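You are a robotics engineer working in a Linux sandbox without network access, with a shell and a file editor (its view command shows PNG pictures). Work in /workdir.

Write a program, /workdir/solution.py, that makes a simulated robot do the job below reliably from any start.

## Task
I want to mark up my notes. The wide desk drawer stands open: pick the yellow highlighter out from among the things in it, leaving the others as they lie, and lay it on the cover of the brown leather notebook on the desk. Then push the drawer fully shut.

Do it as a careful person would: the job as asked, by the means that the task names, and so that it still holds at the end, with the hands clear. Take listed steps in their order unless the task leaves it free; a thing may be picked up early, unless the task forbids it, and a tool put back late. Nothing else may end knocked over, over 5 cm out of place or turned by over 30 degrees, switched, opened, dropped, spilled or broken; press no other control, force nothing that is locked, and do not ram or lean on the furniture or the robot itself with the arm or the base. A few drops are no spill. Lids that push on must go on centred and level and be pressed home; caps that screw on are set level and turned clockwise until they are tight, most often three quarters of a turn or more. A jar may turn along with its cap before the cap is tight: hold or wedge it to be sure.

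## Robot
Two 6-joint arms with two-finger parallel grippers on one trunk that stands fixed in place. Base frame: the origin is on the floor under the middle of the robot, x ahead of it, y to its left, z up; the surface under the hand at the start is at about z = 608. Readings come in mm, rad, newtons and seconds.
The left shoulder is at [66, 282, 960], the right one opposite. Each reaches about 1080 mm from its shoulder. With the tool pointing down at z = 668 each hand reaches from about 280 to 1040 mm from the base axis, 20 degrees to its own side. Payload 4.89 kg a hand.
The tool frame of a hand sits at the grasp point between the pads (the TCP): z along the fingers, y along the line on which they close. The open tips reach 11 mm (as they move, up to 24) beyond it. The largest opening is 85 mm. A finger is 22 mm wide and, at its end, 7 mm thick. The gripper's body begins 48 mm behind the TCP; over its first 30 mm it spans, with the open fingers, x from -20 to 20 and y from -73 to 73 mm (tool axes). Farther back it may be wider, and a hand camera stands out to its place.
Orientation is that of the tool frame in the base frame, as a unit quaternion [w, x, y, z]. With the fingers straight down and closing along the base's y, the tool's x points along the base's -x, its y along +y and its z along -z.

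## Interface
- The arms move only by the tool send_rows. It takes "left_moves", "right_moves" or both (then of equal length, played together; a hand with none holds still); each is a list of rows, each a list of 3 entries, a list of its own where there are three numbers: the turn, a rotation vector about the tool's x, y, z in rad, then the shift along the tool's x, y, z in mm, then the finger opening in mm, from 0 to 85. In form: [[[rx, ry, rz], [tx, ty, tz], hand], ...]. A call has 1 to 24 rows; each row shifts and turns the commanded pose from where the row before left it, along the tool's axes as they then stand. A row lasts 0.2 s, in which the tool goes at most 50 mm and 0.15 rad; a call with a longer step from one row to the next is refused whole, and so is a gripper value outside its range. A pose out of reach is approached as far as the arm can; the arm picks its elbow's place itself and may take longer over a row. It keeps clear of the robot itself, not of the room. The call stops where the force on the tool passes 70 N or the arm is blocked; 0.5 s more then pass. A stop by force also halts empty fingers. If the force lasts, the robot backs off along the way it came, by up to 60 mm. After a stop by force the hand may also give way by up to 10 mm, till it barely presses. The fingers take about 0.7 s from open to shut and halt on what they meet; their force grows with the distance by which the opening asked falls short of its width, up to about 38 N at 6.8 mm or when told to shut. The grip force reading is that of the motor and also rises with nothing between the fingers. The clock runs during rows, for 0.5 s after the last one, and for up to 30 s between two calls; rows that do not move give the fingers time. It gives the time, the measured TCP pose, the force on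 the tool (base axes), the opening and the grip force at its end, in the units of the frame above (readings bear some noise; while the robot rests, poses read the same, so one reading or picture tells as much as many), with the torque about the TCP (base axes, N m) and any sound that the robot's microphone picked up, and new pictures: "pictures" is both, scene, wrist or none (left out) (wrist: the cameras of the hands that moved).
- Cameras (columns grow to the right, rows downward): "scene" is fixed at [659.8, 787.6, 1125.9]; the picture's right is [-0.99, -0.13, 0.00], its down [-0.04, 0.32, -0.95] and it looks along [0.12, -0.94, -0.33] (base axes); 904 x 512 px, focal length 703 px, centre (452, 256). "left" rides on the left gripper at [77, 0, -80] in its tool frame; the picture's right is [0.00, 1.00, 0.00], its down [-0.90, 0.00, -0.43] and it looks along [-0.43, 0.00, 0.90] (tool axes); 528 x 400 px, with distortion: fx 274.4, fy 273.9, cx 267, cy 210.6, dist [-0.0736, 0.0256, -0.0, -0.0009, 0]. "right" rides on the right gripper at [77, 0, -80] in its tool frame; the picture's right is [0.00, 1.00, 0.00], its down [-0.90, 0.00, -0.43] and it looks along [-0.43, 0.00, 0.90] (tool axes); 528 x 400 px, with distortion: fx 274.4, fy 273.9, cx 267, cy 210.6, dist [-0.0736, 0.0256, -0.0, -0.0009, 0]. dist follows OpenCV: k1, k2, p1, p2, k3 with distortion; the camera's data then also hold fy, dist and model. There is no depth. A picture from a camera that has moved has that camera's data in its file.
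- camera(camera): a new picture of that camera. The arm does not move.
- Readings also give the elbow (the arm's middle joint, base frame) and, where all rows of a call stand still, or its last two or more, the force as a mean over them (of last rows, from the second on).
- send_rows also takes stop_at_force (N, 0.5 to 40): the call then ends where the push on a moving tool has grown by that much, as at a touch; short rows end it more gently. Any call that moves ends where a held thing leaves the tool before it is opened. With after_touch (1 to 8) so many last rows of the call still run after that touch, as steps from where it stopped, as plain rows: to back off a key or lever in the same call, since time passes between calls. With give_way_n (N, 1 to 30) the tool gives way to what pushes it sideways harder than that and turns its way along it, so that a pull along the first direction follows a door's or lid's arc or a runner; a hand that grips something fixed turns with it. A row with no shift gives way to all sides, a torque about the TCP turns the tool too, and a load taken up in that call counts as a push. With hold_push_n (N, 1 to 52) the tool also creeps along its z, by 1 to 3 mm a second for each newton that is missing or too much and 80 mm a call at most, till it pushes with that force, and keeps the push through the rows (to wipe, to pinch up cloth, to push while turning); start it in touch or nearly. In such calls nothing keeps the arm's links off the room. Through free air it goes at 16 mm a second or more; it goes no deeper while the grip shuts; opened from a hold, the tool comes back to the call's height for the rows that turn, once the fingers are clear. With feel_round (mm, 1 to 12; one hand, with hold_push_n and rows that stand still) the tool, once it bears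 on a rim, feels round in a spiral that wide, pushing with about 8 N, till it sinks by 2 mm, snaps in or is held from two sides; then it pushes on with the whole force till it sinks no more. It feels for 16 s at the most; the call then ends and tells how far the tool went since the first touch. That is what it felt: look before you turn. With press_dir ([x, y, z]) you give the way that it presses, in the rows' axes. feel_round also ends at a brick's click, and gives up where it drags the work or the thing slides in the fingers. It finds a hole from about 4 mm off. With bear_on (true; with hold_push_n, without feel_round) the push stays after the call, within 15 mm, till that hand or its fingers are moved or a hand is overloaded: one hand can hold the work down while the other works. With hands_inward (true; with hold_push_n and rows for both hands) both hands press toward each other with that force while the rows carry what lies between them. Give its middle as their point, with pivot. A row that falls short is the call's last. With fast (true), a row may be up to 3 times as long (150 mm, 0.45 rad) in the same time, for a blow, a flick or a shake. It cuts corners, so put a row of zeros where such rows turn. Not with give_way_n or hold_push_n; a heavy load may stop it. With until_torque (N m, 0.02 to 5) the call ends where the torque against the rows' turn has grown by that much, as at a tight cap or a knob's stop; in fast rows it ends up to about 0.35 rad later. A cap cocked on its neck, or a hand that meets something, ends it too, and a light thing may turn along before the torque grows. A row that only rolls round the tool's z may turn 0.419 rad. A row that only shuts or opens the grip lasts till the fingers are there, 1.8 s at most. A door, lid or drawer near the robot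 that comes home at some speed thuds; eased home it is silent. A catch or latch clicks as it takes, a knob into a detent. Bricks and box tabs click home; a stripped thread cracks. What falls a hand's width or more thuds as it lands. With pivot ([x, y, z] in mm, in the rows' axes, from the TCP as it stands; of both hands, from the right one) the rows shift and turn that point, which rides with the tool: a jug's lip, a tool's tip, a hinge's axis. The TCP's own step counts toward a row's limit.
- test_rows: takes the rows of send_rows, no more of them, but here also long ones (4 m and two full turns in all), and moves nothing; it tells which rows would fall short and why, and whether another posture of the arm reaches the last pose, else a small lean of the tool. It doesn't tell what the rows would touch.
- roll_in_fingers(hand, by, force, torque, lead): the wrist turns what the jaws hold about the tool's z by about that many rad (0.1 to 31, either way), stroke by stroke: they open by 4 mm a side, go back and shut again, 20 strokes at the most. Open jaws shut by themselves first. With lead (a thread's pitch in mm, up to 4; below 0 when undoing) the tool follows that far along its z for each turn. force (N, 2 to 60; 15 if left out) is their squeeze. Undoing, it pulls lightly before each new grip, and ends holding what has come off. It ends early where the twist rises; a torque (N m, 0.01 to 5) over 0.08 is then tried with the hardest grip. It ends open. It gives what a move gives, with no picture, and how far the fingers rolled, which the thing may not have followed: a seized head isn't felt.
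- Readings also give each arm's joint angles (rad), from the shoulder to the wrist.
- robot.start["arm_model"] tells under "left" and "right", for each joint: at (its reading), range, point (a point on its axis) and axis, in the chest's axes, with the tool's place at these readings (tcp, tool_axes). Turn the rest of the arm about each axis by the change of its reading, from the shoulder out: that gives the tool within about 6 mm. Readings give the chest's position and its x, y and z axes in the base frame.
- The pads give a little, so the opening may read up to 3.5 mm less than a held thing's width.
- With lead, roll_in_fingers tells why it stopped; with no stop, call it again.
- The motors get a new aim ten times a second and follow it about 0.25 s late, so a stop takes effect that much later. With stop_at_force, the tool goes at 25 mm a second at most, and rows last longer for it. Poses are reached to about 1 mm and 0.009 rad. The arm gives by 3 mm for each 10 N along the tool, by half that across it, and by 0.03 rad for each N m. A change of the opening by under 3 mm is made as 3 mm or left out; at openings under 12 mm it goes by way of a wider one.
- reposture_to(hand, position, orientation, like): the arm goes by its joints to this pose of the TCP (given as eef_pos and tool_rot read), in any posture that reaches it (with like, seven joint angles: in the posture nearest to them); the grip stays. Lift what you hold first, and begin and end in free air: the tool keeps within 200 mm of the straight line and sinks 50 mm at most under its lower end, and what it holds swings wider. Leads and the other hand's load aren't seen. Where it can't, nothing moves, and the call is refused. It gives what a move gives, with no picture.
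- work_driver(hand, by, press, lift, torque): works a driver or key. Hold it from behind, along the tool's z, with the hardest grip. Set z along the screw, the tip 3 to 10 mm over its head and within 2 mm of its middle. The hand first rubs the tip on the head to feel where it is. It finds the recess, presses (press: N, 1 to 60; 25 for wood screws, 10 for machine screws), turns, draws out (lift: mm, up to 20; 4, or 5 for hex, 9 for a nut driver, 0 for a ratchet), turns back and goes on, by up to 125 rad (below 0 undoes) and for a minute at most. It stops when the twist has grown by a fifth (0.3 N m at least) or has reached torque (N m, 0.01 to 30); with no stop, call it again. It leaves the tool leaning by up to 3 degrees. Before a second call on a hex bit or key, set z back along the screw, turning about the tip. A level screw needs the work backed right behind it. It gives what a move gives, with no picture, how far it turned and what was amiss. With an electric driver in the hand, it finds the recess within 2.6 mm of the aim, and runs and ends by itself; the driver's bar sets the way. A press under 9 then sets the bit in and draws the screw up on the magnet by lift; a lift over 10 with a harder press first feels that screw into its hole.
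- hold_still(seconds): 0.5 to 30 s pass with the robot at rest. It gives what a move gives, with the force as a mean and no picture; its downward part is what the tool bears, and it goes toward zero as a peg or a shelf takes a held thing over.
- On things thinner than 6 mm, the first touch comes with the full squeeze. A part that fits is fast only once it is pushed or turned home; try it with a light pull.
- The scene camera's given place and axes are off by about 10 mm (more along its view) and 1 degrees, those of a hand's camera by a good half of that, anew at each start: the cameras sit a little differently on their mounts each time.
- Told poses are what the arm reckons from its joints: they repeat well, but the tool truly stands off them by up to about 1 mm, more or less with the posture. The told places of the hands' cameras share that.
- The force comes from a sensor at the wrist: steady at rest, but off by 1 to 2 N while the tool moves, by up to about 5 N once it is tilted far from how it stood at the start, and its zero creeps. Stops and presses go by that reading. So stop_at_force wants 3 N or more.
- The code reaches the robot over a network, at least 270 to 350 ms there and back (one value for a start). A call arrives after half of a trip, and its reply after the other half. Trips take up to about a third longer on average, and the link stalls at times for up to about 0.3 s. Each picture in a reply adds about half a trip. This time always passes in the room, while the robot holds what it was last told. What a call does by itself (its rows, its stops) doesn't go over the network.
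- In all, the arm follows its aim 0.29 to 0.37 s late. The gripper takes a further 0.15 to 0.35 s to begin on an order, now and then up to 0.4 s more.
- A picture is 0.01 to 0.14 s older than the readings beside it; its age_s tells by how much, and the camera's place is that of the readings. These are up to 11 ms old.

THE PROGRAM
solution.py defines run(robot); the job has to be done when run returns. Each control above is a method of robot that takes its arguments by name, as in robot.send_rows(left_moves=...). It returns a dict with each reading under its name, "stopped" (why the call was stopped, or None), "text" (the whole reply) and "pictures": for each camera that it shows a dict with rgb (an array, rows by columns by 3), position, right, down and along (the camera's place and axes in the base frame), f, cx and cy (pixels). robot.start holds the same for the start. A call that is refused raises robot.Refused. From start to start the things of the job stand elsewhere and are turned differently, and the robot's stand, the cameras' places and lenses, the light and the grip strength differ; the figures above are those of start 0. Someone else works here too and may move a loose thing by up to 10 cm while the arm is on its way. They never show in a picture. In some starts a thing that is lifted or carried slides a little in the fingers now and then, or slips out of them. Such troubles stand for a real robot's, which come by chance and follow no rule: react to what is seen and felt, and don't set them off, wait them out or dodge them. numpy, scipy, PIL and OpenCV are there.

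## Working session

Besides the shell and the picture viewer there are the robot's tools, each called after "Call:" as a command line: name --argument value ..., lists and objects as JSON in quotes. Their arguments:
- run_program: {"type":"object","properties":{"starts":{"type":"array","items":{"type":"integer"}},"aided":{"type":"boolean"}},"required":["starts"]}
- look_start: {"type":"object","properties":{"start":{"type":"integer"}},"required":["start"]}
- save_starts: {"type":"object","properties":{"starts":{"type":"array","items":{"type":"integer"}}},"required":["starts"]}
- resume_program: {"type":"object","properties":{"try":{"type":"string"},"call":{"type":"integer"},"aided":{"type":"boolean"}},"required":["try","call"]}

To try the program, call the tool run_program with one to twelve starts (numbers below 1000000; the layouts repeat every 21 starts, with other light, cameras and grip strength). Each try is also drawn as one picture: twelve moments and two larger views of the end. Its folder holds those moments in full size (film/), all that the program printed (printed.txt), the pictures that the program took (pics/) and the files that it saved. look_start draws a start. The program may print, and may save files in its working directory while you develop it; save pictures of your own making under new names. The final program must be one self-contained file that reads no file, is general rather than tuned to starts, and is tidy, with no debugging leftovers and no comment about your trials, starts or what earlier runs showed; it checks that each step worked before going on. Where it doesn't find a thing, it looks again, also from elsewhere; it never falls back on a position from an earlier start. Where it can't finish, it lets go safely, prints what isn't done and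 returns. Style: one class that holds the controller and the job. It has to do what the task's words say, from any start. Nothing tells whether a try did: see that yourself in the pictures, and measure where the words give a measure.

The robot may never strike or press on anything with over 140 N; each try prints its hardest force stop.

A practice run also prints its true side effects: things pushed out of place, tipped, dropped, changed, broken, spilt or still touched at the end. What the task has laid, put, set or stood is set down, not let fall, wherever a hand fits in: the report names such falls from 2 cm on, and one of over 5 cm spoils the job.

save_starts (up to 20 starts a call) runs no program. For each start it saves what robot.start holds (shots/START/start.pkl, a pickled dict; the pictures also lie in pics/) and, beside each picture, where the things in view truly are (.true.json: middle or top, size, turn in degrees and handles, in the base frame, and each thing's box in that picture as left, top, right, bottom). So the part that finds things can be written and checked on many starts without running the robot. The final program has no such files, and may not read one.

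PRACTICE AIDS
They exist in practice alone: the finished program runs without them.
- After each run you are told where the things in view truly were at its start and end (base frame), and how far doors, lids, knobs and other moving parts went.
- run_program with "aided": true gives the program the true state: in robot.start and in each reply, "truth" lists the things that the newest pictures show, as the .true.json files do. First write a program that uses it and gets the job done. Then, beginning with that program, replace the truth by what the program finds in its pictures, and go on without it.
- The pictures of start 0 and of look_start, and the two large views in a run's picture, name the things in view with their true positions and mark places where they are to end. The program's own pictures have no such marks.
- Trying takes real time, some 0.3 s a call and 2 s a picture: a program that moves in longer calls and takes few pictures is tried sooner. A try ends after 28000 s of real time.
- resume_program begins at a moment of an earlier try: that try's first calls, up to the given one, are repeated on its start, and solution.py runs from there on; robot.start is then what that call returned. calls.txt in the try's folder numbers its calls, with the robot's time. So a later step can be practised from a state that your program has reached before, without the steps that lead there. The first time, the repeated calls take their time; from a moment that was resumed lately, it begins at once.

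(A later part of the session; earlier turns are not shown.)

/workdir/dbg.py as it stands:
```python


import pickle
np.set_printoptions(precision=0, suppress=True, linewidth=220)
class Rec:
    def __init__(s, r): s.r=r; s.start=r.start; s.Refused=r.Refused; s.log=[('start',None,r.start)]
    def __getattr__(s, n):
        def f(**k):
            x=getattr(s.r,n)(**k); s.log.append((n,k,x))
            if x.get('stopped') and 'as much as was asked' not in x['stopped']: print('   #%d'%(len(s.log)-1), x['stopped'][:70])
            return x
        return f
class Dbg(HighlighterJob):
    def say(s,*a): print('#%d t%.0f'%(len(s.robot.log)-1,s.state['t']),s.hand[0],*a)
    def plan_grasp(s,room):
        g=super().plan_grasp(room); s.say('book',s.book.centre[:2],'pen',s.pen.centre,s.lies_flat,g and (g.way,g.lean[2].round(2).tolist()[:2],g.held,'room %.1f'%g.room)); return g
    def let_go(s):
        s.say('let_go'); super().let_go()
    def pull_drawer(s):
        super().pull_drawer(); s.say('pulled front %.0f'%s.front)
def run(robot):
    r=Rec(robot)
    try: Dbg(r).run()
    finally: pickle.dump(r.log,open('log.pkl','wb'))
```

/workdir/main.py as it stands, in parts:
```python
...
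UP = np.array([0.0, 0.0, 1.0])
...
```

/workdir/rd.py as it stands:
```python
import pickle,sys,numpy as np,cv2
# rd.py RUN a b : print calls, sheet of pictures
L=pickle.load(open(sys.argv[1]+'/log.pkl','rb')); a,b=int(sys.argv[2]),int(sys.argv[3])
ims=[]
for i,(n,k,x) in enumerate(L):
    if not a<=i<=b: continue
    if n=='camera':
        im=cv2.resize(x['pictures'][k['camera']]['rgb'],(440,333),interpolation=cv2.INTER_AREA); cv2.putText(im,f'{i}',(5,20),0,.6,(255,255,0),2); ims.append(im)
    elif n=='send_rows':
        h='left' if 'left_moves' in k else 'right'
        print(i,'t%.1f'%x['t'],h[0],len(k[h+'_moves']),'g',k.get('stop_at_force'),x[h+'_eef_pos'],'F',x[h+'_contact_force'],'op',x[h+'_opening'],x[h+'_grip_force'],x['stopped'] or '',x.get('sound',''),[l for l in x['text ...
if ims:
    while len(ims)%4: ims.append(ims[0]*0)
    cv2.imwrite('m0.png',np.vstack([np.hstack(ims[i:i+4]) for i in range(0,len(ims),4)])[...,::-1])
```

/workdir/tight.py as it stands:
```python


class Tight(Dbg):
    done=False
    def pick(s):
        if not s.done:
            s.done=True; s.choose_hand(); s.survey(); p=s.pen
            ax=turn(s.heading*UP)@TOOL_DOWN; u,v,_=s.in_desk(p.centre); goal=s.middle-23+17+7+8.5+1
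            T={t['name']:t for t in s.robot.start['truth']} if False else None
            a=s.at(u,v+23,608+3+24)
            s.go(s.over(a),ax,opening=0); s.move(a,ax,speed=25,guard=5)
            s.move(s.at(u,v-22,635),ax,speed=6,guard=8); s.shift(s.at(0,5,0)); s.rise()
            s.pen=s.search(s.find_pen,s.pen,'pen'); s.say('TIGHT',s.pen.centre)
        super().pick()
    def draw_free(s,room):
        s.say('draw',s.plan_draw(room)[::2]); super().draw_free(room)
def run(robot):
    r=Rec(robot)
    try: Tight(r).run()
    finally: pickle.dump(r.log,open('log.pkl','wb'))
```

Call:
run_program --starts '[48,52]' --aided true

```text
start 48: the program ran to its end; ended at 216 s after 119 calls; force stops 0; side effects: none; picture: runs/014_start48/film.png
truly, at the start (base frame, mm): highlighter middle [730.0, 0.0, 617.0], turned 9.0 degrees; leather notebook middle [925.0, -75.0, 758.0], turned 154.0 degrees; wide desk drawer middle [751.0, -30.0, 636.0], slid to 260.0 (shut 0.0, open 340.0); hole punch lever middle [700.0, 102.0, 666.0], turned to -0.0 degrees (shut 0.0, open 16.0); stapler arm middle [731.0, 230.0, 649.0], turned to -0.0 degrees (shut 0.0, open 9.0); wide desk drawer key middle [605.0, -464.0, 685.0], turned to -0.0 degrees (shut 0.0, open 90.0); glue stick middle [683.0, -233.0, 620.0], turned -75.0 degrees; hole punch middle [710.0, 100.0, 627.0], turned -102.0 degrees; stapler middle [730.0, 230.0, 624.0], turned -9.0 degrees; marker pen middle [730.0, -167.0, 616.0], turned 93.0 degrees; index card middle [740.0, -330.0, 609.0], turned -118.0 degrees; calculator middle [730.0, 370.0, 618.0], turned -83.0 degrees; pencil middle [740.0, -110.0, 612.0], turned 8.0 degrees; marker cap middle [779.0, -165.0, 616.0], turned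 93.0 degrees; marker pen middle [730.0, -53.0, 616.0], turned 86.0 degrees; notebook cover middle [923.0, -74.0, 767.0], turned to -0.0 degrees (shut 0.0, open 170.0)
truly, at the end (base frame, mm): highlighter middle [918.0, -73.0, 777.0], turned -10.0 degrees; leather notebook middle [925.0, -75.0, 758.0], turned 154.0 degrees; wide desk drawer middle [1011.0, -30.0, 636.0], slid to -0.0 (shut 0.0, open 340.0); notebook cover middle [923.0, -74.0, 767.0], turned to -0.0 degrees (shut 0.0, open 170.0); hole punch lever middle [960.0, 102.0, 666.0], turned to -0.0 degrees (shut 0.0, open 16.0); marker pen middle [989.0, -81.0, 617.0], turned -93.0 degrees; marker pen middle [990.0, -167.0, 617.0], turned 93.0 degrees; pencil middle [1000.0, -110.0, 612.0], turned 8.0 degrees; glue stick middle [943.0, -233.0, 621.0], turned -75.0 degrees; marker cap middle [1037.0, -84.0, 617.0], turned -93.0 degrees; hole punch middle [970.0, 100.0, 627.0], turned -102.0 degrees; marker cap middle [1039.0, -165.0, 617.0], turned 93.0 degrees; memory stick middle [1145.0, -314.0, 754.0], turned -20.0 degrees
truly, parts that move: wide desk drawer slides from 0 (shut) to 340 (open) mm: 260 at the start, -0 to 260 on the way, -0 at the end; hole punch lever turns from 0 (shut) to 16 (open) degrees: -0 at the start, -0 to -0 on the way, -0 at the end; stapler arm turns from 0 (shut) to 9 (open) degrees: -0 at the start, -0 to -0 on the way, -0 at the end; wide desk drawer key turns from 0 (shut) to 90 (open) degrees: -0 at the start, -0 to -0 on the way, -0 at the end; notebook cover turns from 0 (shut) to 170 (open) degrees: -0 at the start, -0 to -0 on the way, -0 at the end
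#36 t68 r TIGHT [730. -44. 616.]
#61 t92 r book [923. -74.] pen [734. -43. 616.] True (-1, [-0.26, 0.0], array([ 0.,  0., 19.]), 'room 4.2')
Done: the highlighter lies on the notebook and the drawer is shut.

start 52: the program ran to its end; ended at 223 s after 118 calls; force stops 0; side effects: none; picture: runs/014_start52/film.png
truly, at the start (base frame, mm): highlighter middle [730.0, -50.0, 617.0], turned 9.0 degrees; leather notebook middle [909.0, 50.0, 758.0], turned -12.0 degrees; wide desk drawer middle [751.0, -80.0, 636.0], slid to 260.0 (shut 0.0, open 340.0); hole punch lever middle [700.0, 52.0, 666.0], turned to -0.0 degrees (shut 0.0, open 16.0); stapler arm middle [731.0, 180.0, 649.0], turned to -0.0 degrees (shut 0.0, open 9.0); hole punch middle [710.0, 50.0, 627.0], turned -102.0 degrees; stapler middle [730.0, 180.0, 624.0], turned -9.0 degrees; glue stick middle [683.0, -283.0, 620.0], turned -75.0 degrees; marker pen middle [730.0, -217.0, 616.0], turned 93.0 degrees; wide desk drawer key middle [605.0, -514.0, 685.0], turned to -0.0 degrees (shut 0.0, open 90.0); marker cap middle [779.0, -215.0, 616.0], turned 93.0 degrees; notebook cover middle [911.0, 50.0, 767.0], turned to -0.0 degrees (shut 0.0, open 170.0); pencil middle [740.0, -160.0, 612.0], turned 8.0 degrees; index card middle [740.0, -380.0, 609.0], turned -118.0 degrees; calculator middle [730.0, 320.0, 618.0], turned -83.0 degrees; marker pen middle [730.0, -103.0, 616.0], turned 86.0 degrees
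truly, at the end (base frame, mm): highlighter middle [906.0, 50.0, 777.0], turned 10.0 degrees; leather notebook middle [909.0, 50.0, 758.0], turned -12.0 degrees; wide desk drawer middle [1011.0, -80.0, 636.0], slid to -0.0 (shut 0.0, open 340.0); notebook cover middle [911.0, 50.0, 767.0], turned to -0.0 degrees (shut 0.0, open 170.0); laptop lid middle [1221.0, 87.0, 765.0], turned to -0.0 degrees (shut 0.0, open 110.0); laptop middle [1221.0, 87.0, 756.0], turned -87.0 degrees
truly, parts that move: wide desk drawer slides from 0 (shut) to 340 (open) mm: 260 at the start, -0 to 260 on the way, -0 at the end; hole punch lever turns from 0 (shut) to 16 (open) degrees: -0 at the start, -0 to -0 on the way, -0 at the end; stapler arm turns from 0 (shut) to 9 (open) degrees: -0 at the start, -0 to -0 on the way, -0 at the end; wide desk drawer key turns from 0 (shut) to 90 (open) degrees: -0 at the start, -0 to -0 on the way, -0 at the end; notebook cover turns from 0 (shut) to 170 (open) degrees: -0 at the start, -0 to -0 on the way, -0 at the end; laptop lid turns from 0 (shut) to 110 (open) degrees: -0 at the start, -0 to -0 on the way, -0 at the end
#36 t71 l TIGHT [732. -93. 616.]
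#61 t97 l book [910.  52.] pen [732. -92. 616.] True (-1, [-0.17, -0.2], array([18.,  0., 25.]), 'room 5.5')
Done: the highlighter lies on the notebook and the drawer is shut.
```

```bash
cd /workdir && sed -i 's/s.move(s.at(u,v-22,635),ax,speed=6,guard=8)/s.move(s.at(u,v-PUSH,635),ax,speed=2,guard=8)/; s/    done=False/    done=False/' tight.py && python3 - <<'EOF'
s=open('tight.py').read()
s=s.replace("PUSH","(17 if s.hand=='right' else 14)")
s=s.replace("s.say('TIGHT',s.pen.centre)","s.say('TIGHT',s.pen.centre); s.blocked=[UP,UP] if s.hand=='left' else []")
open('tight.py','w').write(s)
EOF
cat main.py dbg.py tight.py > solution.py
```

```text
(no output)
```

Call:
run_program --starts '[48,52]' --aided true

```text
start 48: the program ran to its end; ended at 483 s after 271 calls; force stops 0; side effects: none; picture: runs/015_start48/film.png
truly, at the start (base frame, mm): highlighter middle [730.0, 0.0, 617.0], turned 9.0 degrees; leather notebook middle [925.0, -75.0, 758.0], turned 154.0 degrees; wide desk drawer middle [751.0, -30.0, 636.0], slid to 260.0 (shut 0.0, open 340.0); hole punch lever middle [700.0, 102.0, 666.0], turned to -0.0 degrees (shut 0.0, open 16.0); stapler arm middle [731.0, 230.0, 649.0], turned to -0.0 degrees (shut 0.0, open 9.0); wide desk drawer key middle [605.0, -464.0, 685.0], turned to -0.0 degrees (shut 0.0, open 90.0); glue stick middle [683.0, -233.0, 620.0], turned -75.0 degrees; hole punch middle [710.0, 100.0, 627.0], turned -102.0 degrees; stapler middle [730.0, 230.0, 624.0], turned -9.0 degrees; marker pen middle [730.0, -167.0, 616.0], turned 93.0 degrees; index card middle [740.0, -330.0, 609.0], turned -118.0 degrees; calculator middle [730.0, 370.0, 618.0], turned -83.0 degrees; pencil middle [740.0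, -110.0, 612.0], turned 8.0 degrees; marker cap middle [779.0, -165.0, 616.0], turned 93.0 degrees; marker pen middle [730.0, -53.0, 616.0], turned 86.0 degrees; notebook cover middle [923.0, -74.0, 767.0], turned to -0.0 degrees (shut 0.0, open 170.0)
truly, at the end (base frame, mm): highlighter middle [923.0, -71.0, 777.0], turned -130.0 degrees; leather notebook middle [925.0, -75.0, 758.0], turned 154.0 degrees; wide desk drawer middle [1011.0, -30.0, 636.0], slid to -0.0 (shut 0.0, open 340.0); notebook cover middle [923.0, -74.0, 767.0], turned to -0.0 degrees (shut 0.0, open 170.0); hole punch lever middle [960.0, 102.0, 666.0], turned to -0.0 degrees (shut 0.0, open 16.0); marker pen middle [995.0, -73.0, 617.0], turned 125.0 degrees; marker pen middle [990.0, -167.0, 617.0], turned 93.0 degrees; pencil middle [1000.0, -111.0, 612.0], turned 8.0 degrees; glue stick middle [943.0, -233.0, 621.0], turned -75.0 degrees; marker cap middle [1035.0, -46.0, 617.0], turned 125.0 degrees; hole punch middle [970.0, 100.0, 627.0], turned -102.0 degrees; marker cap middle [1039.0, -165.0, 617.0], turned 93.0 degrees; memory stick middle [1145.0, -314.0, 754.0], turned -20.0 degrees
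truly, parts that move: wide desk drawer slides from 0 (shut) to 340 (open) mm: 260 at the start, -0 to 332.5 on the way, -0 at the end; hole punch lever turns from 0 (shut) to 16 (open) degrees: -0 at the start, -0 to -0 on the way, -0 at the end; stapler arm turns from 0 (shut) to 9 (open) degrees: -0 at the start, -0 to -0 on the way, -0 at the end; wide desk drawer key turns from 0 (shut) to 90 (open) degrees: -0 at the start, -0 to -0 on the way, -0 at the end; notebook cover turns from 0 (shut) to 170 (open) degrees: -0 at the start, -0 to -0 on the way, -0 at the end; laptop lid turns from 0 (shut) to 110 (open) degrees: -0 at the start, -0 to -0 on the way, -0 at the end
#39 t84 r TIGHT [732. -40. 616.]
#64 t107 r book [920. -74.] pen [733. -38. 616.] True (-1, [-0.26, 0.0], array([ 6.,  0., 20.]), 'room -2.0')
#70 t138 r pulled front 536
#95 t163 r book [920. -74.] pen [662. -38. 616.] True (-1, [-0.26, 0.0], array([ 0.,  0., 19.]), 'room -2.0')
Setback: the hand met something on its way down.
#104 t196 r let_go
#134 t232 r book [920. -74.] pen [662. -38. 616.] True (1, [-0.25, 0.2], array([29.,  0., 31.]), 'room -1.3')
#134 t232 r draw (array([662., -38., 651.]), array([-45.,   2.,   0.]))
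#166 t289 r book [920. -74.] pen [617. -36. 616.] True (1, [-0.26, 0.0], array([-35.,   0.,   9.]), 'room 1.9')
   #181 stopped in row 7 (right hand): the held thing left the tool; the comma
Setback: the highlighter slipped out on the way up.
#181 t329 r let_go
#210 t357 r book [920. -74.] pen [611. -30. 616.] True (1, [-0.26, 0.0], array([ 0.,  0., 19.]), 'room 14.8')
Done: the highlighter lies on the notebook and the drawer is shut.

start 52: the program ran to its end; ended at 356 s after 183 calls; force stops 0; side effects: none; picture: runs/015_start52/film.png
truly, at the start (base frame, mm): highlighter middle [730.0, -50.0, 617.0], turned 9.0 degrees; leather notebook middle [909.0, 50.0, 758.0], turned -12.0 degrees; wide desk drawer middle [751.0, -80.0, 636.0], slid to 260.0 (shut 0.0, open 340.0); hole punch lever middle [700.0, 52.0, 666.0], turned to -0.0 degrees (shut 0.0, open 16.0); stapler arm middle [731.0, 180.0, 649.0], turned to -0.0 degrees (shut 0.0, open 9.0); hole punch middle [710.0, 50.0, 627.0], turned -102.0 degrees; stapler middle [730.0, 180.0, 624.0], turned -9.0 degrees; glue stick middle [683.0, -283.0, 620.0], turned -75.0 degrees; marker pen middle [730.0, -217.0, 616.0], turned 93.0 degrees; wide desk drawer key middle [605.0, -514.0, 685.0], turned to -0.0 degrees (shut 0.0, open 90.0); marker cap middle [779.0, -215.0, 616.0], turned 93.0 degrees; notebook cover middle [911.0, 50.0, 767.0], turned to -0.0 degrees (shut 0.0, open 170.0); pencil middle [740.0, -160.0, 612.0], turned 8.0 degrees; index card middle [740.0, -380.0, 609.0], turned -118.0 degrees; calculator middle [730.0, 320.0, 618.0], turned -83.0 degrees; marker pen middle [730.0, -103.0, 616.0], turned 86.0 degrees
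truly, at the end (base frame, mm): highlighter middle [912.0, 49.0, 777.0], turned 140.0 degrees; leather notebook middle [909.0, 50.0, 758.0], turned -12.0 degrees; wide desk drawer middle [1011.0, -80.0, 636.0], slid to -0.0 (shut 0.0, open 340.0); notebook cover middle [911.0, 50.0, 767.0], turned to -0.0 degrees (shut 0.0, open 170.0); laptop lid middle [1221.0, 87.0, 765.0], turned to -0.0 degrees (shut 0.0, open 110.0); laptop middle [1221.0, 87.0, 756.0], turned -87.0 degrees
truly, parts that move: wide desk drawer slides from 0 (shut) to 340 (open) mm: 260 at the start, -0 to 330.9 on the way, -0 at the end; hole punch lever turns from 0 (shut) to 16 (open) degrees: -0 at the start, -0 to -0 on the way, -0 at the end; stapler arm turns from 0 (shut) to 9 (open) degrees: -0 at the start, -0 to -0 on the way, -0 at the end; wide desk drawer key turns from 0 (shut) to 90 (open) degrees: -0 at the start, -0 to -0 on the way, -0 at the end; notebook cover turns from 0 (shut) to 170 (open) degrees: -0 at the start, -0 to -0 on the way, -0 at the end; laptop lid turns from 0 (shut) to 110 (open) degrees: -0 at the start, -0 to -0 on the way, -0 at the end
#38 t82 l TIGHT [732. -84. 616.]
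#63 t109 l book [909.  52.] pen [734. -84. 616.] True (1, [-0.17, 0.0], array([12.,  0., 20.]), 'room -1.0')
#69 t140 l pulled front 538
#94 t167 l book [909.  52.] pen [663. -84. 616.] True (1, [-0.26, 0.0], array([ 6.,  0., 20.]), 'room -1.0')
#94 t167 l draw (array([688., -84., 651.]), array([60., -0., -0.]))
#126 t228 l book [909.  52.] pen [724. -83. 616.] True (1, [-0.09, 0.0], array([24.,  0., 19.]), 'room 4.4')
Done: the highlighter lies on the notebook and the drawer is shut.
```

```bash
cd /workdir && python3 rd.py runs/015_start48 163 192 | cut -c1-125
```

```text
164 t288.9 r 5 g None [655.7, -37.9, 820.9] F [0.5, -0.3, 0.8] op 84.7 0.0   
167 t302.6 r 3 g None [586.5, -33.8, 830.6] F [0.5, -0.8, 0.5] op 25.9 0.1   
169 t308.8 r 24 g 5 [584.8, -33.8, 713.9] F [-0.2, 0.1, 0.8] op 25.9 0.1   
170 t310.2 r 2 g 5 [584.7, -33.8, 703.7] F [-0.6, -0.1, 1.4] op 25.9 0.2   
172 t313.4 r 9 g 5 [586.5, -33.1, 670.2] F [0.1, -0.3, 0.1] op 25.9 0.0   
174 t317.5 r 13 g 5 [586.6, -32.9, 640.8] F [0.1, 0.2, 0.3] op 25.9 0.0   
175 t320.5 r 13 g 4 [586.8, -33.7, 633.0] F [-0.4, -0.6, 1.3] op 25.9 0.1 stopped in row 11 (right hand): the force on the to
176 t321.6 r 1 g None [586.6, -33.7, 634.0] F [-0.5, -0.5, 0.4] op 25.9 0.1   
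178 t323.9 r 1 g None [586.7, -33.5, 635.0] F [-0.1, -0.8, 1.0] op 15.7 40.4   
179 t326.0 r 6 g None [586.0, -35.0, 717.5] F [0.2, -0.3, 0.2] op 15.7 40.6   
180 t327.2 r 1 g None [586.5, -33.0, 718.9] F [0.0, -0.1, -0.3] op 15.7 40.6   
181 t329.3 r 8 g None [586.3, -33.8, 809.6] F [0.1, -0.1, 0.4] op 0.0 30.7 stopped in row 7 (right hand): the held thing left
182 t330.4 r 1 g None [586.2, -33.9, 820.4] F [0.0, -0.2, 0.0] op 0.0 31.2   
184 t332.4 r 3 g None [591.3, -33.8, 837.1] F [0.1, 0.1, -0.5] op 85.0 0.0   
187 t336.7 r 11 g None [857.1, -78.2, 995.2] F [-0.5, 0.5, 0.7] op 85.0 0.1   
190 t340.7 r 11 g None [563.9, -30.1, 872.3] F [-0.2, 0.0, 0.4] op 85.0 0.1   
```

View /workdir/m0.png

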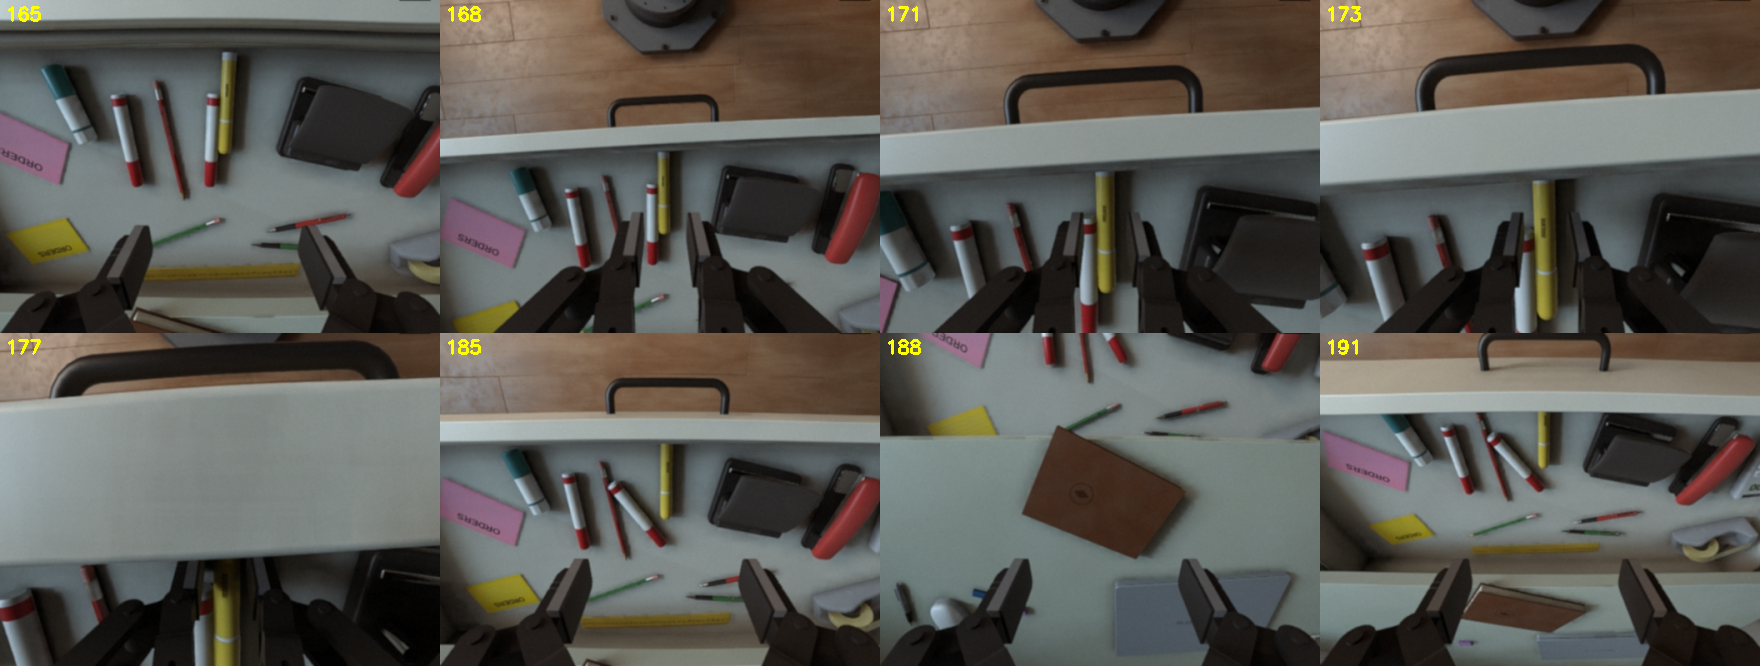

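```bash
cd /workdir && cp main.py main_v5.py && awk 'length>120' main.py; cat main.py dbg.py > solution.py
```

```text
(no output)
```

Call:
run_program --starts '[42,44,45,46,47,49,50,51,53,64]'

```text
start 42: the program ran to its end; ended at 241 s after 130 calls; force stops 0; side effects: none; picture: runs/016_start42/film.png
truly, at the start (base frame, mm): highlighter middle [830.0, 0.0, 617.0], turned 9.0 degrees; leather notebook middle [1018.0, 134.0, 758.0], turned -100.0 degrees; wide desk drawer middle [851.0, -30.0, 636.0], slid to 260.0 (shut 0.0, open 340.0); wide desk drawer key middle [705.0, -464.0, 685.0], turned to -0.0 degrees (shut 0.0, open 90.0); stapler arm middle [831.0, 230.0, 649.0], turned to -0.0 degrees (shut 0.0, open 9.0); hole punch lever middle [800.0, 102.0, 666.0], turned to -0.0 degrees (shut 0.0, open 16.0); glue stick middle [783.0, -233.0, 620.0], turned -75.0 degrees
truly, at the end (base frame, mm): highlighter middle [996.0, 136.0, 777.0], turned 20.0 degrees; leather notebook middle [1018.0, 134.0, 758.0], turned -100.0 degrees; wide desk drawer middle [1111.0, -30.0, 636.0], slid to -0.0 (shut 0.0, open 340.0); notebook cover middle [1018.0, 132.0, 767.0], turned to -0.0 degrees (shut 0.0, open 170.0)
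truly, parts that move: wide desk drawer slides from 0 (shut) to 340 (open) mm: 260 at the start, -0 to 260 on the way, -0 at the end; wide desk drawer key turns from 0 (shut) to 90 (open) degrees: -0 at the start, -0 to -0 on the way, -0 at the end; stapler arm turns from 0 (shut) to 9 (open) degrees: -0 at the start, -0 to -0 on the way, -0 at the end; hole punch lever turns from 0 (shut) to 16 (open) degrees: -0 at the start, -0 to -0 on the way, -0 at the end; notebook cover turns from 0 (shut) to 170 (open) degrees: -0 at the start, -0 to -0 on the way, -0 at the end; laptop lid turns from 0 (shut) to 110 (open) degrees: -0 at the start, -0 to -0 on the way, -0 at the end
#27 t31 l book [1016.  135.] pen [834.  -1. 616.] True (-1, [-0.34, 0.1], array([17.,  0., 28.]), 'room 3.2')
   #41 stopped in row 7 (left hand): the held thing left the tool; the comman
Setback: the highlighter slipped out on the way up.
#41 t76 l let_go
#71 t111 l book [1016.  135.] pen [827.  -1. 616.] True (-1, [-0.42, 0.1], array([-5.,  0., 20.]), 'room 4.6')
Done: the highlighter lies on the notebook and the drawer is shut.

start 44: the program ran to its end; ended at 153 s after 83 calls; force stops 0; side effects: none; picture: runs/016_start44/film.png
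truly, at the start (base frame, mm): highlighter middle [780.0, -50.0, 617.0], turned 9.0 degrees; leather notebook middle [991.0, -221.0, 758.0], turned -69.0 degrees; wide desk drawer middle [801.0, -80.0, 636.0], slid to 260.0 (shut 0.0, open 340.0); wide desk drawer key middle [655.0, -514.0, 685.0], turned to -0.0 degrees (shut 0.0, open 90.0); hole punch lever middle [750.0, 52.0, 666.0], turned to -0.0 degrees (shut 0.0, open 16.0); glue stick middle [733.0, -283.0, 620.0], turned -75.0 degrees
truly, at the end (base frame, mm): highlighter middle [993.0, -219.0, 777.0], turned -150.0 degrees; leather notebook middle [991.0, -221.0, 758.0], turned -69.0 degrees; wide desk drawer middle [1061.0, -80.0, 636.0], slid to -0.0 (shut 0.0, open 340.0); notebook cover middle [991.0, -223.0, 767.0], turned to -0.0 degrees (shut 0.0, open 170.0); glue stick middle [993.0, -283.0, 621.0], turned -75.0 degrees; memory stick middle [1195.0, -364.0, 754.0], turned -20.0 degrees; marker pen middle [1040.0, -217.0, 617.0], turned 93.0 degrees; pencil middle [1050.0, -160.0, 612.0], turned 8.0 degrees; marker pen middle [1040.0, -103.0, 617.0], turned 86.0 degrees; eraser middle [1243.0, -306.0, 755.0], turned -82.0 degrees; marker cap middle [1089.0, -215.0, 617.0], turned 93.0 degrees; wide desk drawer key middle [915.0, -514.0, 685.0], turned to -0.0 degrees (shut 0.0, open 90.0); marker cap middle [1089.0, -106.0, 617.0], turned 86.0 degrees; index card middle [1050.0, -380.0, 609.0], turned -118.0 degrees; hole punch lever middle [1010.0, 52.0, 666.0], turned to -0.0 degrees (shut 0.0, open 16.0)
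truly, parts that move: wide desk drawer slides from 0 (shut) to 340 (open) mm: 260 at the start, -0 to 260 on the way, -0 at the end; wide desk drawer key turns from 0 (shut) to 90 (open) degrees: -0 at the start, -0 to -0 on the way, -0 at the end; hole punch lever turns from 0 (shut) to 16 (open) degrees: -0 at the start, -0 to -0 on the way, -0 at the end; notebook cover turns from 0 (shut) to 170 (open) degrees: -0 at the start, -0 to -0 on the way, -0 at the end; stapler arm turns from 0 (shut) to 9 (open) degrees: -0 at the start, -0 to -0 on the way, -0 at the end
#27 t31 r book [ 990. -221.] pen [784. -49. 616.] True (1, [-0.26, 0.0], array([-6.,  0., 17.]), 'room 4.3')
Done: the highlighter lies on the notebook and the drawer is shut.

start 45: the program ran to its end; ended at 217 s after 117 calls; force stops 0; side effects: none; picture: runs/016_start45/film.png
truly, at the start (base frame, mm): highlighter middle [532.0, 601.0, 616.0], turned -47.0 degrees; leather notebook middle [746.0, 602.0, 758.0], turned 61.0 degrees; wide desk drawer middle [587.0, 475.0, 636.0], slid to 260.0 (shut 0.0, open 340.0); hole punch lever middle [458.0, 532.0, 666.0], turned to -0.0 degrees (shut 0.0, open 16.0); wide desk drawer key middle [792.0, 64.0, 685.0], turned to -0.0 degrees (shut 0.0, open 90.0); stapler arm middle [390.0, 644.0, 649.0], turned to -0.0 degrees (shut 0.0, open 9.0); hole punch middle [467.0, 537.0, 627.0], turned -57.0 degrees; notebook cover middle [747.0, 603.0, 767.0], turned to -0.0 degrees (shut 0.0, open 170.0); stapler middle [389.0, 643.0, 624.0], turned 36.0 degrees; glue stick middle [683.0, 283.0, 620.0], turned -30.0 degrees; marker pen middle [589.0, 444.0, 616.0], turned 131.0 degrees; pen middle [580.0, 651.0, 613.0],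 turned -31.0 degrees; marker cap middle [626.0, 475.0, 616.0], turned 131.0 degrees
truly, at the end (base frame, mm): highlighter middle [743.0, 604.0, 777.0], turned -60.0 degrees; leather notebook middle [746.0, 602.0, 758.0], turned 61.0 degrees; wide desk drawer middle [771.0, 658.0, 636.0], slid to -0.0 (shut 0.0, open 340.0); notebook cover middle [747.0, 603.0, 767.0], turned to -0.0 degrees (shut 0.0, open 170.0); eraser middle [1060.0, 628.0, 755.0], turned -37.0 degrees; memory stick middle [1067.0, 553.0, 754.0], turned 25.0 degrees; laptop lid middle [801.0, 925.0, 765.0], turned to -0.0 degrees (shut 0.0, open 110.0); laptop middle [801.0, 925.0, 756.0], turned -42.0 degrees
truly, parts that move: wide desk drawer slides from 0 (shut) to 340 (open) mm: 260 at the start, -0 to 331.2 on the way, -0 at the end; hole punch lever turns from 0 (shut) to 16 (open) degrees: -0 at the start, -0 to -0 on the way, -0 at the end; wide desk drawer key turns from 0 (shut) to 90 (open) degrees: -0 at the start, -0 to -0 on the way, -0 at the end; stapler arm turns from 0 (shut) to 9 (open) degrees: -0 at the start, -0 to -0 on the way, -0 at the end; notebook cover turns from 0 (shut) to 170 (open) degrees: -0 at the start, -0 to -0 on the way, -0 at the end; laptop lid turns from 0 (shut) to 110 (open) degrees: -0 at the start, -0 to -0 on the way, -0 at the end
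#27 t31 l book [745. 601.] pen [535. 597. 616.] True (1, [-0.17, -0.2], array([12.,  0., 24.]), 'room -5.0')
#33 t64 l pulled front 536
#58 t88 l book [745. 601.] pen [484. 546. 616.] True (1, [0.0, 0.0], array([12.,  0., 16.]), 'room 9.4')
Done: the highlighter lies on the notebook and the drawer is shut.

start 46: the program ran to its end; ended at 144 s after 83 calls; force stops 0; side effects: none; picture: runs/016_start46/film.png
truly, at the start (base frame, mm): highlighter middle [730.0, 0.0, 617.0], turned 9.0 degrees; leather notebook middle [935.0, -59.0, 758.0], turned 98.0 degrees; wide desk drawer middle [751.0, -30.0, 636.0], slid to 260.0 (shut 0.0, open 340.0); stapler arm middle [731.0, 230.0, 649.0], turned to -0.0 degrees (shut 0.0, open 9.0); hole punch lever middle [700.0, 102.0, 666.0], turned to -0.0 degrees (shut 0.0, open 16.0); glue stick middle [683.0, -233.0, 620.0], turned -75.0 degrees; wide desk drawer key middle [605.0, -464.0, 685.0], turned to -0.0 degrees (shut 0.0, open 90.0); marker pen middle [730.0, -167.0, 616.0], turned 93.0 degrees; stapler middle [730.0, 230.0, 624.0], turned -9.0 degrees; calculator middle [730.0, 370.0, 618.0], turned -83.0 degrees; pencil middle [740.0, -110.0, 612.0], turned 8.0 degrees
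truly, at the end (base frame, mm): highlighter middle [910.0, -61.0, 777.0], turned 10.0 degrees; leather notebook middle [935.0, -59.0, 758.0], turned 98.0 degrees; wide desk drawer middle [1011.0, -30.0, 636.0], slid to -0.0 (shut 0.0, open 340.0); notebook cover middle [935.0, -57.0, 767.0], turned to -0.0 degrees (shut 0.0, open 170.0); hole punch lever middle [960.0, 102.0, 666.0], turned to -0.0 degrees (shut 0.0, open 16.0); marker pen middle [990.0, -53.0, 617.0], turned 86.0 degrees; pencil middle [1000.0, -110.0, 612.0], turned 8.0 degrees; marker pen middle [990.0, -167.0, 617.0], turned 93.0 degrees; glue stick middle [943.0, -233.0, 621.0], turned -75.0 degrees; marker cap middle [1039.0, -56.0, 617.0], turned 86.0 degrees; hole punch middle [970.0, 100.0, 627.0], turned -102.0 degrees; marker cap middle [1039.0, -165.0, 617.0], turned 93.0 degrees
truly, parts that move: wide desk drawer slides from 0 (shut) to 340 (open) mm: 260 at the start, -0 to 260 on the way, -0 at the end; stapler arm turns from 0 (shut) to 9 (open) degrees: -0 at the start, -0 to -0 on the way, -0 at the end; hole punch lever turns from 0 (shut) to 16 (open) degrees: -0 at the start, -0 to -0 on the way, -0 at the end; wide desk drawer key turns from 0 (shut) to 90 (open) degrees: -0 at the start, -0 to -0 on the way, -0 at the end; notebook cover turns from 0 (shut) to 170 (open) degrees: -0 at the start, -0 to -0 on the way, -0 at the end
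#27 t29 r book [931. -57.] pen [734.  -1. 616.] True (1, [0.09, -0.1], array([-6.,  0., 20.]), 'room 3.8')
Done: the highlighter lies on the notebook and the drawer is shut.

start 47: the program ran to its end; ended at 147 s after 84 calls; force stops 0; side effects: none; picture: runs/016_start47/film.png
truly, at the start (base frame, mm): highlighter middle [784.0, -2.0, 616.0], turned 1.0 degrees; leather notebook middle [938.0, 24.0, 758.0], turned -70.0 degrees; wide desk drawer middle [751.0, -30.0, 636.0], slid to 260.0 (shut 0.0, open 340.0); stapler arm middle [731.0, 230.0, 649.0], turned to -0.0 degrees (shut 0.0, open 9.0); hole punch lever middle [700.0, 102.0, 666.0], turned to -0.0 degrees (shut 0.0, open 16.0); glue stick middle [683.0, -233.0, 620.0], turned -75.0 degrees; calculator middle [730.0, 370.0, 618.0], turned -83.0 degrees; stapler middle [730.0, 230.0, 624.0], turned -9.0 degrees; marker pen middle [730.0, -167.0, 616.0], turned 93.0 degrees; wide desk drawer key middle [605.0, -464.0, 685.0], turned to -0.0 degrees (shut 0.0, open 90.0); pencil middle [740.0, -110.0, 612.0], turned 8.0 degrees; marker cap middle [779.0, -165.0, 616.0], turned 93.0 degrees; hole punch middle [710.0, 100.0, 627.0], turned -102.0 degrees; marker pen middle [730.0, -53.0, 616.0], turned 86.0 degrees; index card middle [740.0, -330.0, 609.0], turned -118.0 degrees; marker cap middle [779.0, -56.0, 616.0], turned 86.0 degrees
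truly, at the end (base frame, mm): highlighter middle [926.0, 19.0, 777.0], turned 10.0 degrees; leather notebook middle [938.0, 24.0, 758.0], turned -70.0 degrees; wide desk drawer middle [1011.0, -30.0, 636.0], slid to -0.0 (shut 0.0, open 340.0); notebook cover middle [938.0, 22.0, 767.0], turned to -0.0 degrees (shut 0.0, open 170.0); hole punch lever middle [960.0, 102.0, 666.0], turned to -0.0 degrees (shut 0.0, open 16.0); hole punch middle [970.0, 100.0, 627.0], turned -102.0 degrees; marker pen middle [990.0, -53.0, 617.0], turned 86.0 degrees; pencil middle [1000.0, -110.0, 612.0], turned 8.0 degrees; marker cap middle [1039.0, -56.0, 617.0], turned 86.0 degrees; stapler arm middle [991.0, 230.0, 649.0], turned to -0.0 degrees (shut 0.0, open 9.0); marker pen middle [990.0, -167.0, 617.0], turned 93.0 degrees
truly, parts that move: wide desk drawer slides from 0 (shut) to 340 (open) mm: 260 at the start, -0 to 260 on the way, -0 at the end; stapler arm turns from 0 (shut) to 9 (open) degrees: -0 at the start, -0 to -0 on the way, -0 at the end; hole punch lever turns from 0 (shut) to 16 (open) degrees: -0 at the start, -0 to -0 on the way, -0 at the end; wide desk drawer key turns from 0 (shut) to 90 (open) degrees: -0 at the start, -0 to -0 on the way, -0 at the end; notebook cover turns from 0 (shut) to 170 (open) degrees: -0 at the start, -0 to -0 on the way, -0 at the end; laptop lid turns from 0 (shut) to 110 (open) degrees: -0 at the start, -0 to -0 on the way, -0 at the end
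#27 t28 r book [935.  21.] pen [789.  -1. 616.] True (1, [0.42, 0.0], array([-5.,  0., 23.]), 'room 7.9')
Done: the highlighter lies on the notebook and the drawer is shut.

start 49: the program ran to its end; ended at 156 s after 84 calls; force stops 0; side effects: none; picture: runs/016_start49/film.png
truly, at the start (base frame, mm): highlighter middle [780.0, 0.0, 617.0], turned 9.0 degrees; leather notebook middle [981.0, 177.0, 758.0], turned 160.0 degrees; wide desk drawer middle [801.0, -30.0, 636.0], slid to 260.0 (shut 0.0, open 340.0); wide desk drawer key middle [655.0, -464.0, 685.0], turned to -0.0 degrees (shut 0.0, open 90.0); glue stick middle [733.0, -233.0, 620.0], turned -75.0 degrees; index card middle [790.0, -330.0, 609.0], turned -118.0 degrees; marker pen middle [780.0, -167.0, 616.0], turned 93.0 degrees; marker cap middle [829.0, -165.0, 616.0], turned 93.0 degrees; pencil middle [790.0, -110.0, 612.0], turned 8.0 degrees; stapler arm middle [781.0, 230.0, 649.0], turned to -0.0 degrees (shut 0.0, open 9.0)
truly, at the end (base frame, mm): highlighter middle [978.0, 179.0, 777.0], turned 150.0 degrees; leather notebook middle [981.0, 177.0, 758.0], turned 160.0 degrees; wide desk drawer middle [1061.0, -30.0, 636.0], slid to -0.0 (shut 0.0, open 340.0); notebook cover middle [979.0, 178.0, 767.0], turned to -0.0 degrees (shut 0.0, open 170.0); laptop lid middle [1271.0, 137.0, 765.0], turned to -0.0 degrees (shut 0.0, open 110.0); laptop middle [1271.0, 137.0, 756.0], turned -87.0 degrees
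truly, parts that move: wide desk drawer slides from 0 (shut) to 340 (open) mm: 260 at the start, -0 to 260 on the way, -0 at the end; wide desk drawer key turns from 0 (shut) to 90 (open) degrees: -0 at the start, -0 to -0 on the way, -0 at the end; stapler arm turns from 0 (shut) to 9 (open) degrees: -0 at the start, -0 to -0 on the way, -0 at the end; notebook cover turns from 0 (shut) to 170 (open) degrees: -0 at the start, -0 to -0 on the way, -0 at the end; hole punch lever turns from 0 (shut) to 16 (open) degrees: -0 at the start, -0 to -0 on the way, -0 at the end; laptop lid turns from 0 (shut) to 110 (open) degrees: -0 at the start, -0 to -0 on the way, -0 at the end
#27 t30 l book [978. 180.] pen [784.  -0. 616.] True (1, [-0.26, 0.0], array([-6.,  0., 17.]), 'room 4.3')
Done: the highlighter lies on the notebook and the drawer is shut.

start 50: the program ran to its end; ended at 203 s after 120 calls; force stops 0; side effects: none; picture: runs/016_start50/film.png
truly, at the start (base frame, mm): highlighter middle [688.0, 48.0, 616.0], turned 2.0 degrees; leather notebook middle [943.0, 80.0, 758.0], turned 108.0 degrees; wide desk drawer middle [751.0, 20.0, 636.0], slid to 260.0 (shut 0.0, open 340.0); wide desk drawer key middle [605.0, -414.0, 685.0], turned to -0.0 degrees (shut 0.0, open 90.0); glue stick middle [683.0, -183.0, 620.0], turned -75.0 degrees; stapler arm middle [731.0, 280.0, 649.0], turned to -0.0 degrees (shut 0.0, open 9.0); hole punch lever middle [700.0, 152.0, 666.0], turned to -0.0 degrees (shut 0.0, open 16.0); index card middle [740.0, -280.0, 609.0], turned -118.0 degrees; marker pen middle [730.0, -117.0, 616.0], turned 93.0 degrees
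truly, at the end (base frame, mm): highlighter middle [934.0, 82.0, 777.0], turned -10.0 degrees; leather notebook middle [943.0, 80.0, 758.0], turned 108.0 degrees; wide desk drawer middle [1011.0, 20.0, 636.0], slid to -0.0 (shut 0.0, open 340.0); notebook cover middle [943.0, 82.0, 767.0], turned to -0.0 degrees (shut 0.0, open 170.0); laptop lid middle [1221.0, 187.0, 765.0], turned to -0.0 degrees (shut 0.0, open 110.0); laptop middle [1221.0, 187.0, 756.0], turned -87.0 degrees
truly, parts that move: wide desk drawer slides from 0 (shut) to 340 (open) mm: 260 at the start, -0 to 260 on the way, -0 at the end; wide desk drawer key turns from 0 (shut) to 90 (open) degrees: -0 at the start, -0 to -0 on the way, -0 at the end; stapler arm turns from 0 (shut) to 9 (open) degrees: -0 at the start, -0 to -0 on the way, -0 at the end; hole punch lever turns from 0 (shut) to 16 (open) degrees: -0 at the start, -0 to -0 on the way, -0 at the end; notebook cover turns from 0 (shut) to 170 (open) degrees: -0 at the start, -0 to -0 on the way, -0 at the end; laptop lid turns from 0 (shut) to 110 (open) degrees: -0 at the start, -0 to -0 on the way, -0 at the end
#27 t30 l book [940.  81.] pen [691.  48. 616.] True (1, [-0.34, -0.1], array([ 6.,  0., 24.]), 'room 4.0')
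Setback: the highlighter has moved.
#34 t56 l let_go
#63 t86 l book [940.  81.] pen [785.  42. 616.] True (1, [0.26, 0.0], array([-6.,  0., 20.]), 'room 5.6')
Done: the highlighter lies on the notebook and the drawer is shut.

start 51: the program ran to its end; ended at 148 s after 83 calls; force stops 0; side effects: none; picture: runs/016_start51/film.png
truly, at the start (base frame, mm): highlighter middle [883.0, -3.0, 616.0], turned -178.0 degrees; leather notebook middle [1040.0, 193.0, 758.0], turned -49.0 degrees; wide desk drawer middle [851.0, -30.0, 636.0], slid to 260.0 (shut 0.0, open 340.0); glue stick middle [783.0, -233.0, 620.0], turned -75.0 degrees; wide desk drawer key middle [705.0, -464.0, 685.0], turned to -0.0 degrees (shut 0.0, open 90.0); marker pen middle [830.0, -167.0, 616.0], turned 93.0 degrees; index card middle [840.0, -330.0, 609.0], turned -118.0 degrees; pencil middle [840.0, -110.0, 612.0], turned 8.0 degrees; marker cap middle [879.0, -165.0, 616.0], turned 93.0 degrees; marker pen middle [830.0, -53.0, 616.0], turned 86.0 degrees; stapler arm middle [831.0, 230.0, 649.0], turned to -0.0 degrees (shut 0.0, open 9.0)
truly, at the end (base frame, mm): highlighter middle [1043.0, 187.0, 777.0], turned 170.0 degrees; leather notebook middle [1040.0, 193.0, 758.0], turned -49.0 degrees; wide desk drawer middle [1111.0, -30.0, 636.0], slid to -0.0 (shut 0.0, open 340.0); notebook cover middle [1042.0, 191.0, 767.0], turned to -0.0 degrees (shut 0.0, open 170.0); laptop lid middle [1321.0, 137.0, 765.0], turned to -0.0 degrees (shut 0.0, open 110.0); laptop middle [1321.0, 137.0, 756.0], turned -87.0 degrees
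truly, parts that move: wide desk drawer slides from 0 (shut) to 340 (open) mm: 260 at the start, -0 to 260 on the way, -0 at the end; wide desk drawer key turns from 0 (shut) to 90 (open) degrees: -0 at the start, -0 to -0 on the way, -0 at the end; stapler arm turns from 0 (shut) to 9 (open) degrees: -0 at the start, -0 to -0 on the way, -0 at the end; notebook cover turns from 0 (shut) to 170 (open) degrees: -0 at the start, -0 to -0 on the way, -0 at the end; hole punch lever turns from 0 (shut) to 16 (open) degrees: -0 at the start, -0 to -0 on the way, -0 at the end; laptop lid turns from 0 (shut) to 110 (open) degrees: -0 at the start, -0 to -0 on the way, -0 at the end
#27 t29 l book [1037.  188.] pen [880.  -4. 616.] True (1, [0.5, 0.0], array([ 5.,  0., 18.]), 'room 4.0')
Done: the highlighter lies on the notebook and the drawer is shut.

start 53: the program ran to its end; ended at 153 s after 88 calls; force stops 0; side effects: none; picture: runs/016_start53/film.png
truly, at the start (base frame, mm): highlighter middle [516.0, 516.0, 617.0], turned 54.0 degrees; leather notebook middle [761.0, 520.0, 758.0], turned 36.0 degrees; wide desk drawer middle [552.0, 510.0, 636.0], slid to 260.0 (shut 0.0, open 340.0); hole punch lever middle [423.0, 567.0, 666.0], turned to -0.0 degrees (shut 0.0, open 16.0); stapler arm middle [355.0, 680.0, 649.0], turned to -0.0 degrees (shut 0.0, open 9.0); hole punch middle [431.0, 573.0, 627.0], turned -57.0 degrees; stapler middle [354.0, 679.0, 624.0], turned 36.0 degrees; pen middle [544.0, 686.0, 613.0], turned -31.0 degrees; calculator middle [255.0, 778.0, 618.0], turned -38.0 degrees; tape dispenser middle [410.0, 891.0, 644.0], turned -25.0 degrees; marker cap middle [590.0, 511.0, 616.0], turned 131.0 degrees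; marker pen middle [554.0, 479.0, 616.0], turned 131.0 degrees; wide desk drawer key middle [756.0, 100.0, 685.0], turned to -0.0 degrees (shut 0.0, open 90.0); notebook cover middle [763.0, 521.0, 767.0], turned to -0.0 degrees (shut 0.0, open 170.0); pencil middle [601.0, 445.0, 612.0], turned 53.0 degrees
truly, at the end (base frame, mm): highlighter middle [812.0, 552.0, 777.0], turned 50.0 degrees; leather notebook middle [816.0, 556.0, 758.0], turned 35.0 degrees; wide desk drawer middle [735.0, 694.0, 636.0], slid to -0.0 (shut 0.0, open 340.0); notebook cover middle [818.0, 557.0, 767.0], turned to -0.0 degrees (shut 0.0, open 170.0); memory stick middle [1031.0, 588.0, 754.0], turned 25.0 degrees; eraser middle [1025.0, 663.0, 755.0], turned -37.0 degrees; mouse battery cover middle [1125.0, 555.0, 777.0], turned -37.0 degrees; wide desk drawer key middle [940.0, 283.0, 685.0], turned to -0.0 degrees (shut 0.0, open 90.0); left mouse button middle [1142.0, 601.0, 775.0], slid to -0.0 (shut 0.0, open 1.0); mouse middle [1138.0, 573.0, 759.0], turned -37.0 degrees; right mouse button middle [1165.0, 584.0, 775.0], slid to -0.0 (shut 0.0, open 1.0)
truly, parts that move: wide desk drawer slides from 0 (shut) to 340 (open) mm: 260 at the start, -0 to 260 on the way, -0 at the end; hole punch lever turns from 0 (shut) to 16 (open) degrees: -0 at the start, -0 to -0 on the way, -0 at the end; stapler arm turns from 0 (shut) to 9 (open) degrees: -0 at the start, -0 to -0 on the way, -0 at the end; wide desk drawer key turns from 0 (shut) to 90 (open) degrees: -0 at the start, -0 to -0 on the way, -0 at the end; notebook cover turns from 0 (shut) to 170 (open) degrees: -0 at the start, -0 to -0 on the way, -0 at the end; left mouse button slides from 0 (shut) to 1 (open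) mm: -0 at the start, -0 to -0 on the way, -0 at the end; right mouse button slides from 0 (shut) to 1 (open) mm: -0 at the start, -0 to -0 on the way, -0 at the end
#27 t30 l book [762. 521.] pen [519. 520. 616.] True (-1, [-0.09, -0.1], array([-6.,  0., 19.]), 'room 4.1')
Done: the highlighter lies on the notebook and the drawer is shut.

start 64: the program ran to its end; ended at 230 s after 129 calls; force stops 0; side effects: none; picture: runs/016_start64/film.png
truly, at the start (base frame, mm): highlighter middle [587.0, -516.0, 617.0], turned -36.0 degrees; leather notebook middle [674.0, -722.0, 758.0], turned -67.0 degrees; wide desk drawer middle [581.0, -552.0, 636.0], slid to 260.0 (shut 0.0, open 340.0); glue stick middle [389.0, -647.0, 620.0], turned -120.0 degrees; marker pen middle [469.0, -634.0, 616.0], turned 48.0 degrees; marker pen middle [550.0, -554.0, 616.0], turned 41.0 degrees; pencil middle [516.0, -601.0, 612.0], turned -37.0 degrees; hole punch lever middle [638.0, -423.0, 666.0], turned to -0.0 degrees (shut 0.0, open 16.0); notebook cover middle [674.0, -724.0, 767.0], turned to -0.0 degrees (shut 0.0, open 170.0); marker cap middle [505.0, -667.0, 616.0], turned 48.0 degrees; marker cap middle [582.0, -590.0, 616.0], turned 41.0 degrees; stapler arm middle [750.0, -355.0, 649.0], turned to -0.0 degrees (shut 0.0, open 9.0)
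truly, at the end (base frame, mm): highlighter middle [672.0, -717.0, 777.0], turned -50.0 degrees; leather notebook middle [674.0, -722.0, 758.0], turned -67.0 degrees; wide desk drawer middle [765.0, -735.0, 636.0], slid to -0.0 (shut 0.0, open 340.0); notebook cover middle [674.0, -724.0, 767.0], turned to -0.0 degrees (shut 0.0, open 170.0); hole punch lever middle [822.0, -606.0, 666.0], turned to -0.0 degrees (shut 0.0, open 16.0); marker pen middle [734.0, -737.0, 617.0], turned 41.0 degrees; memory stick middle [659.0, -1031.0, 754.0], turned -65.0 degrees; hole punch middle [827.0, -615.0, 627.0], turned -147.0 degrees; eraser middle [734.0, -1024.0, 755.0], turned -127.0 degrees
truly, parts that move: wide desk drawer slides from 0 (shut) to 340 (open) mm: 260 at the start, -0 to 260 on the way, -0 at the end; hole punch lever turns from 0 (shut) to 16 (open) degrees: -0 at the start, -0 to -0 on the way, -0 at the end; notebook cover turns from 0 (shut) to 170 (open) degrees: -0 at the start, -0 to -0 on the way, -0 at the end; stapler arm turns from 0 (shut) to 9 (open) degrees: -0 at the start, -0 to -0 on the way, -0 at the end
#31 t37 r book [ 676. -721.] pen [ 592. -518.  616.] True (1, [-0.09, 0.0], array([12.,  0., 18.]), 'room 4.4')
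   #44 stopped in row 5 (right hand): the held thing left the tool; the comma
Setback: the highlighter slipped out on the way up.
#44 t78 r let_go
#73 t108 r book [ 676. -721.] pen [ 593. -518.  616.] True (1, [-0.09, 0.0], array([12.,  0., 18.]), 'room 4.0')
Done: the highlighter lies on the notebook and the drawer is shut.
```

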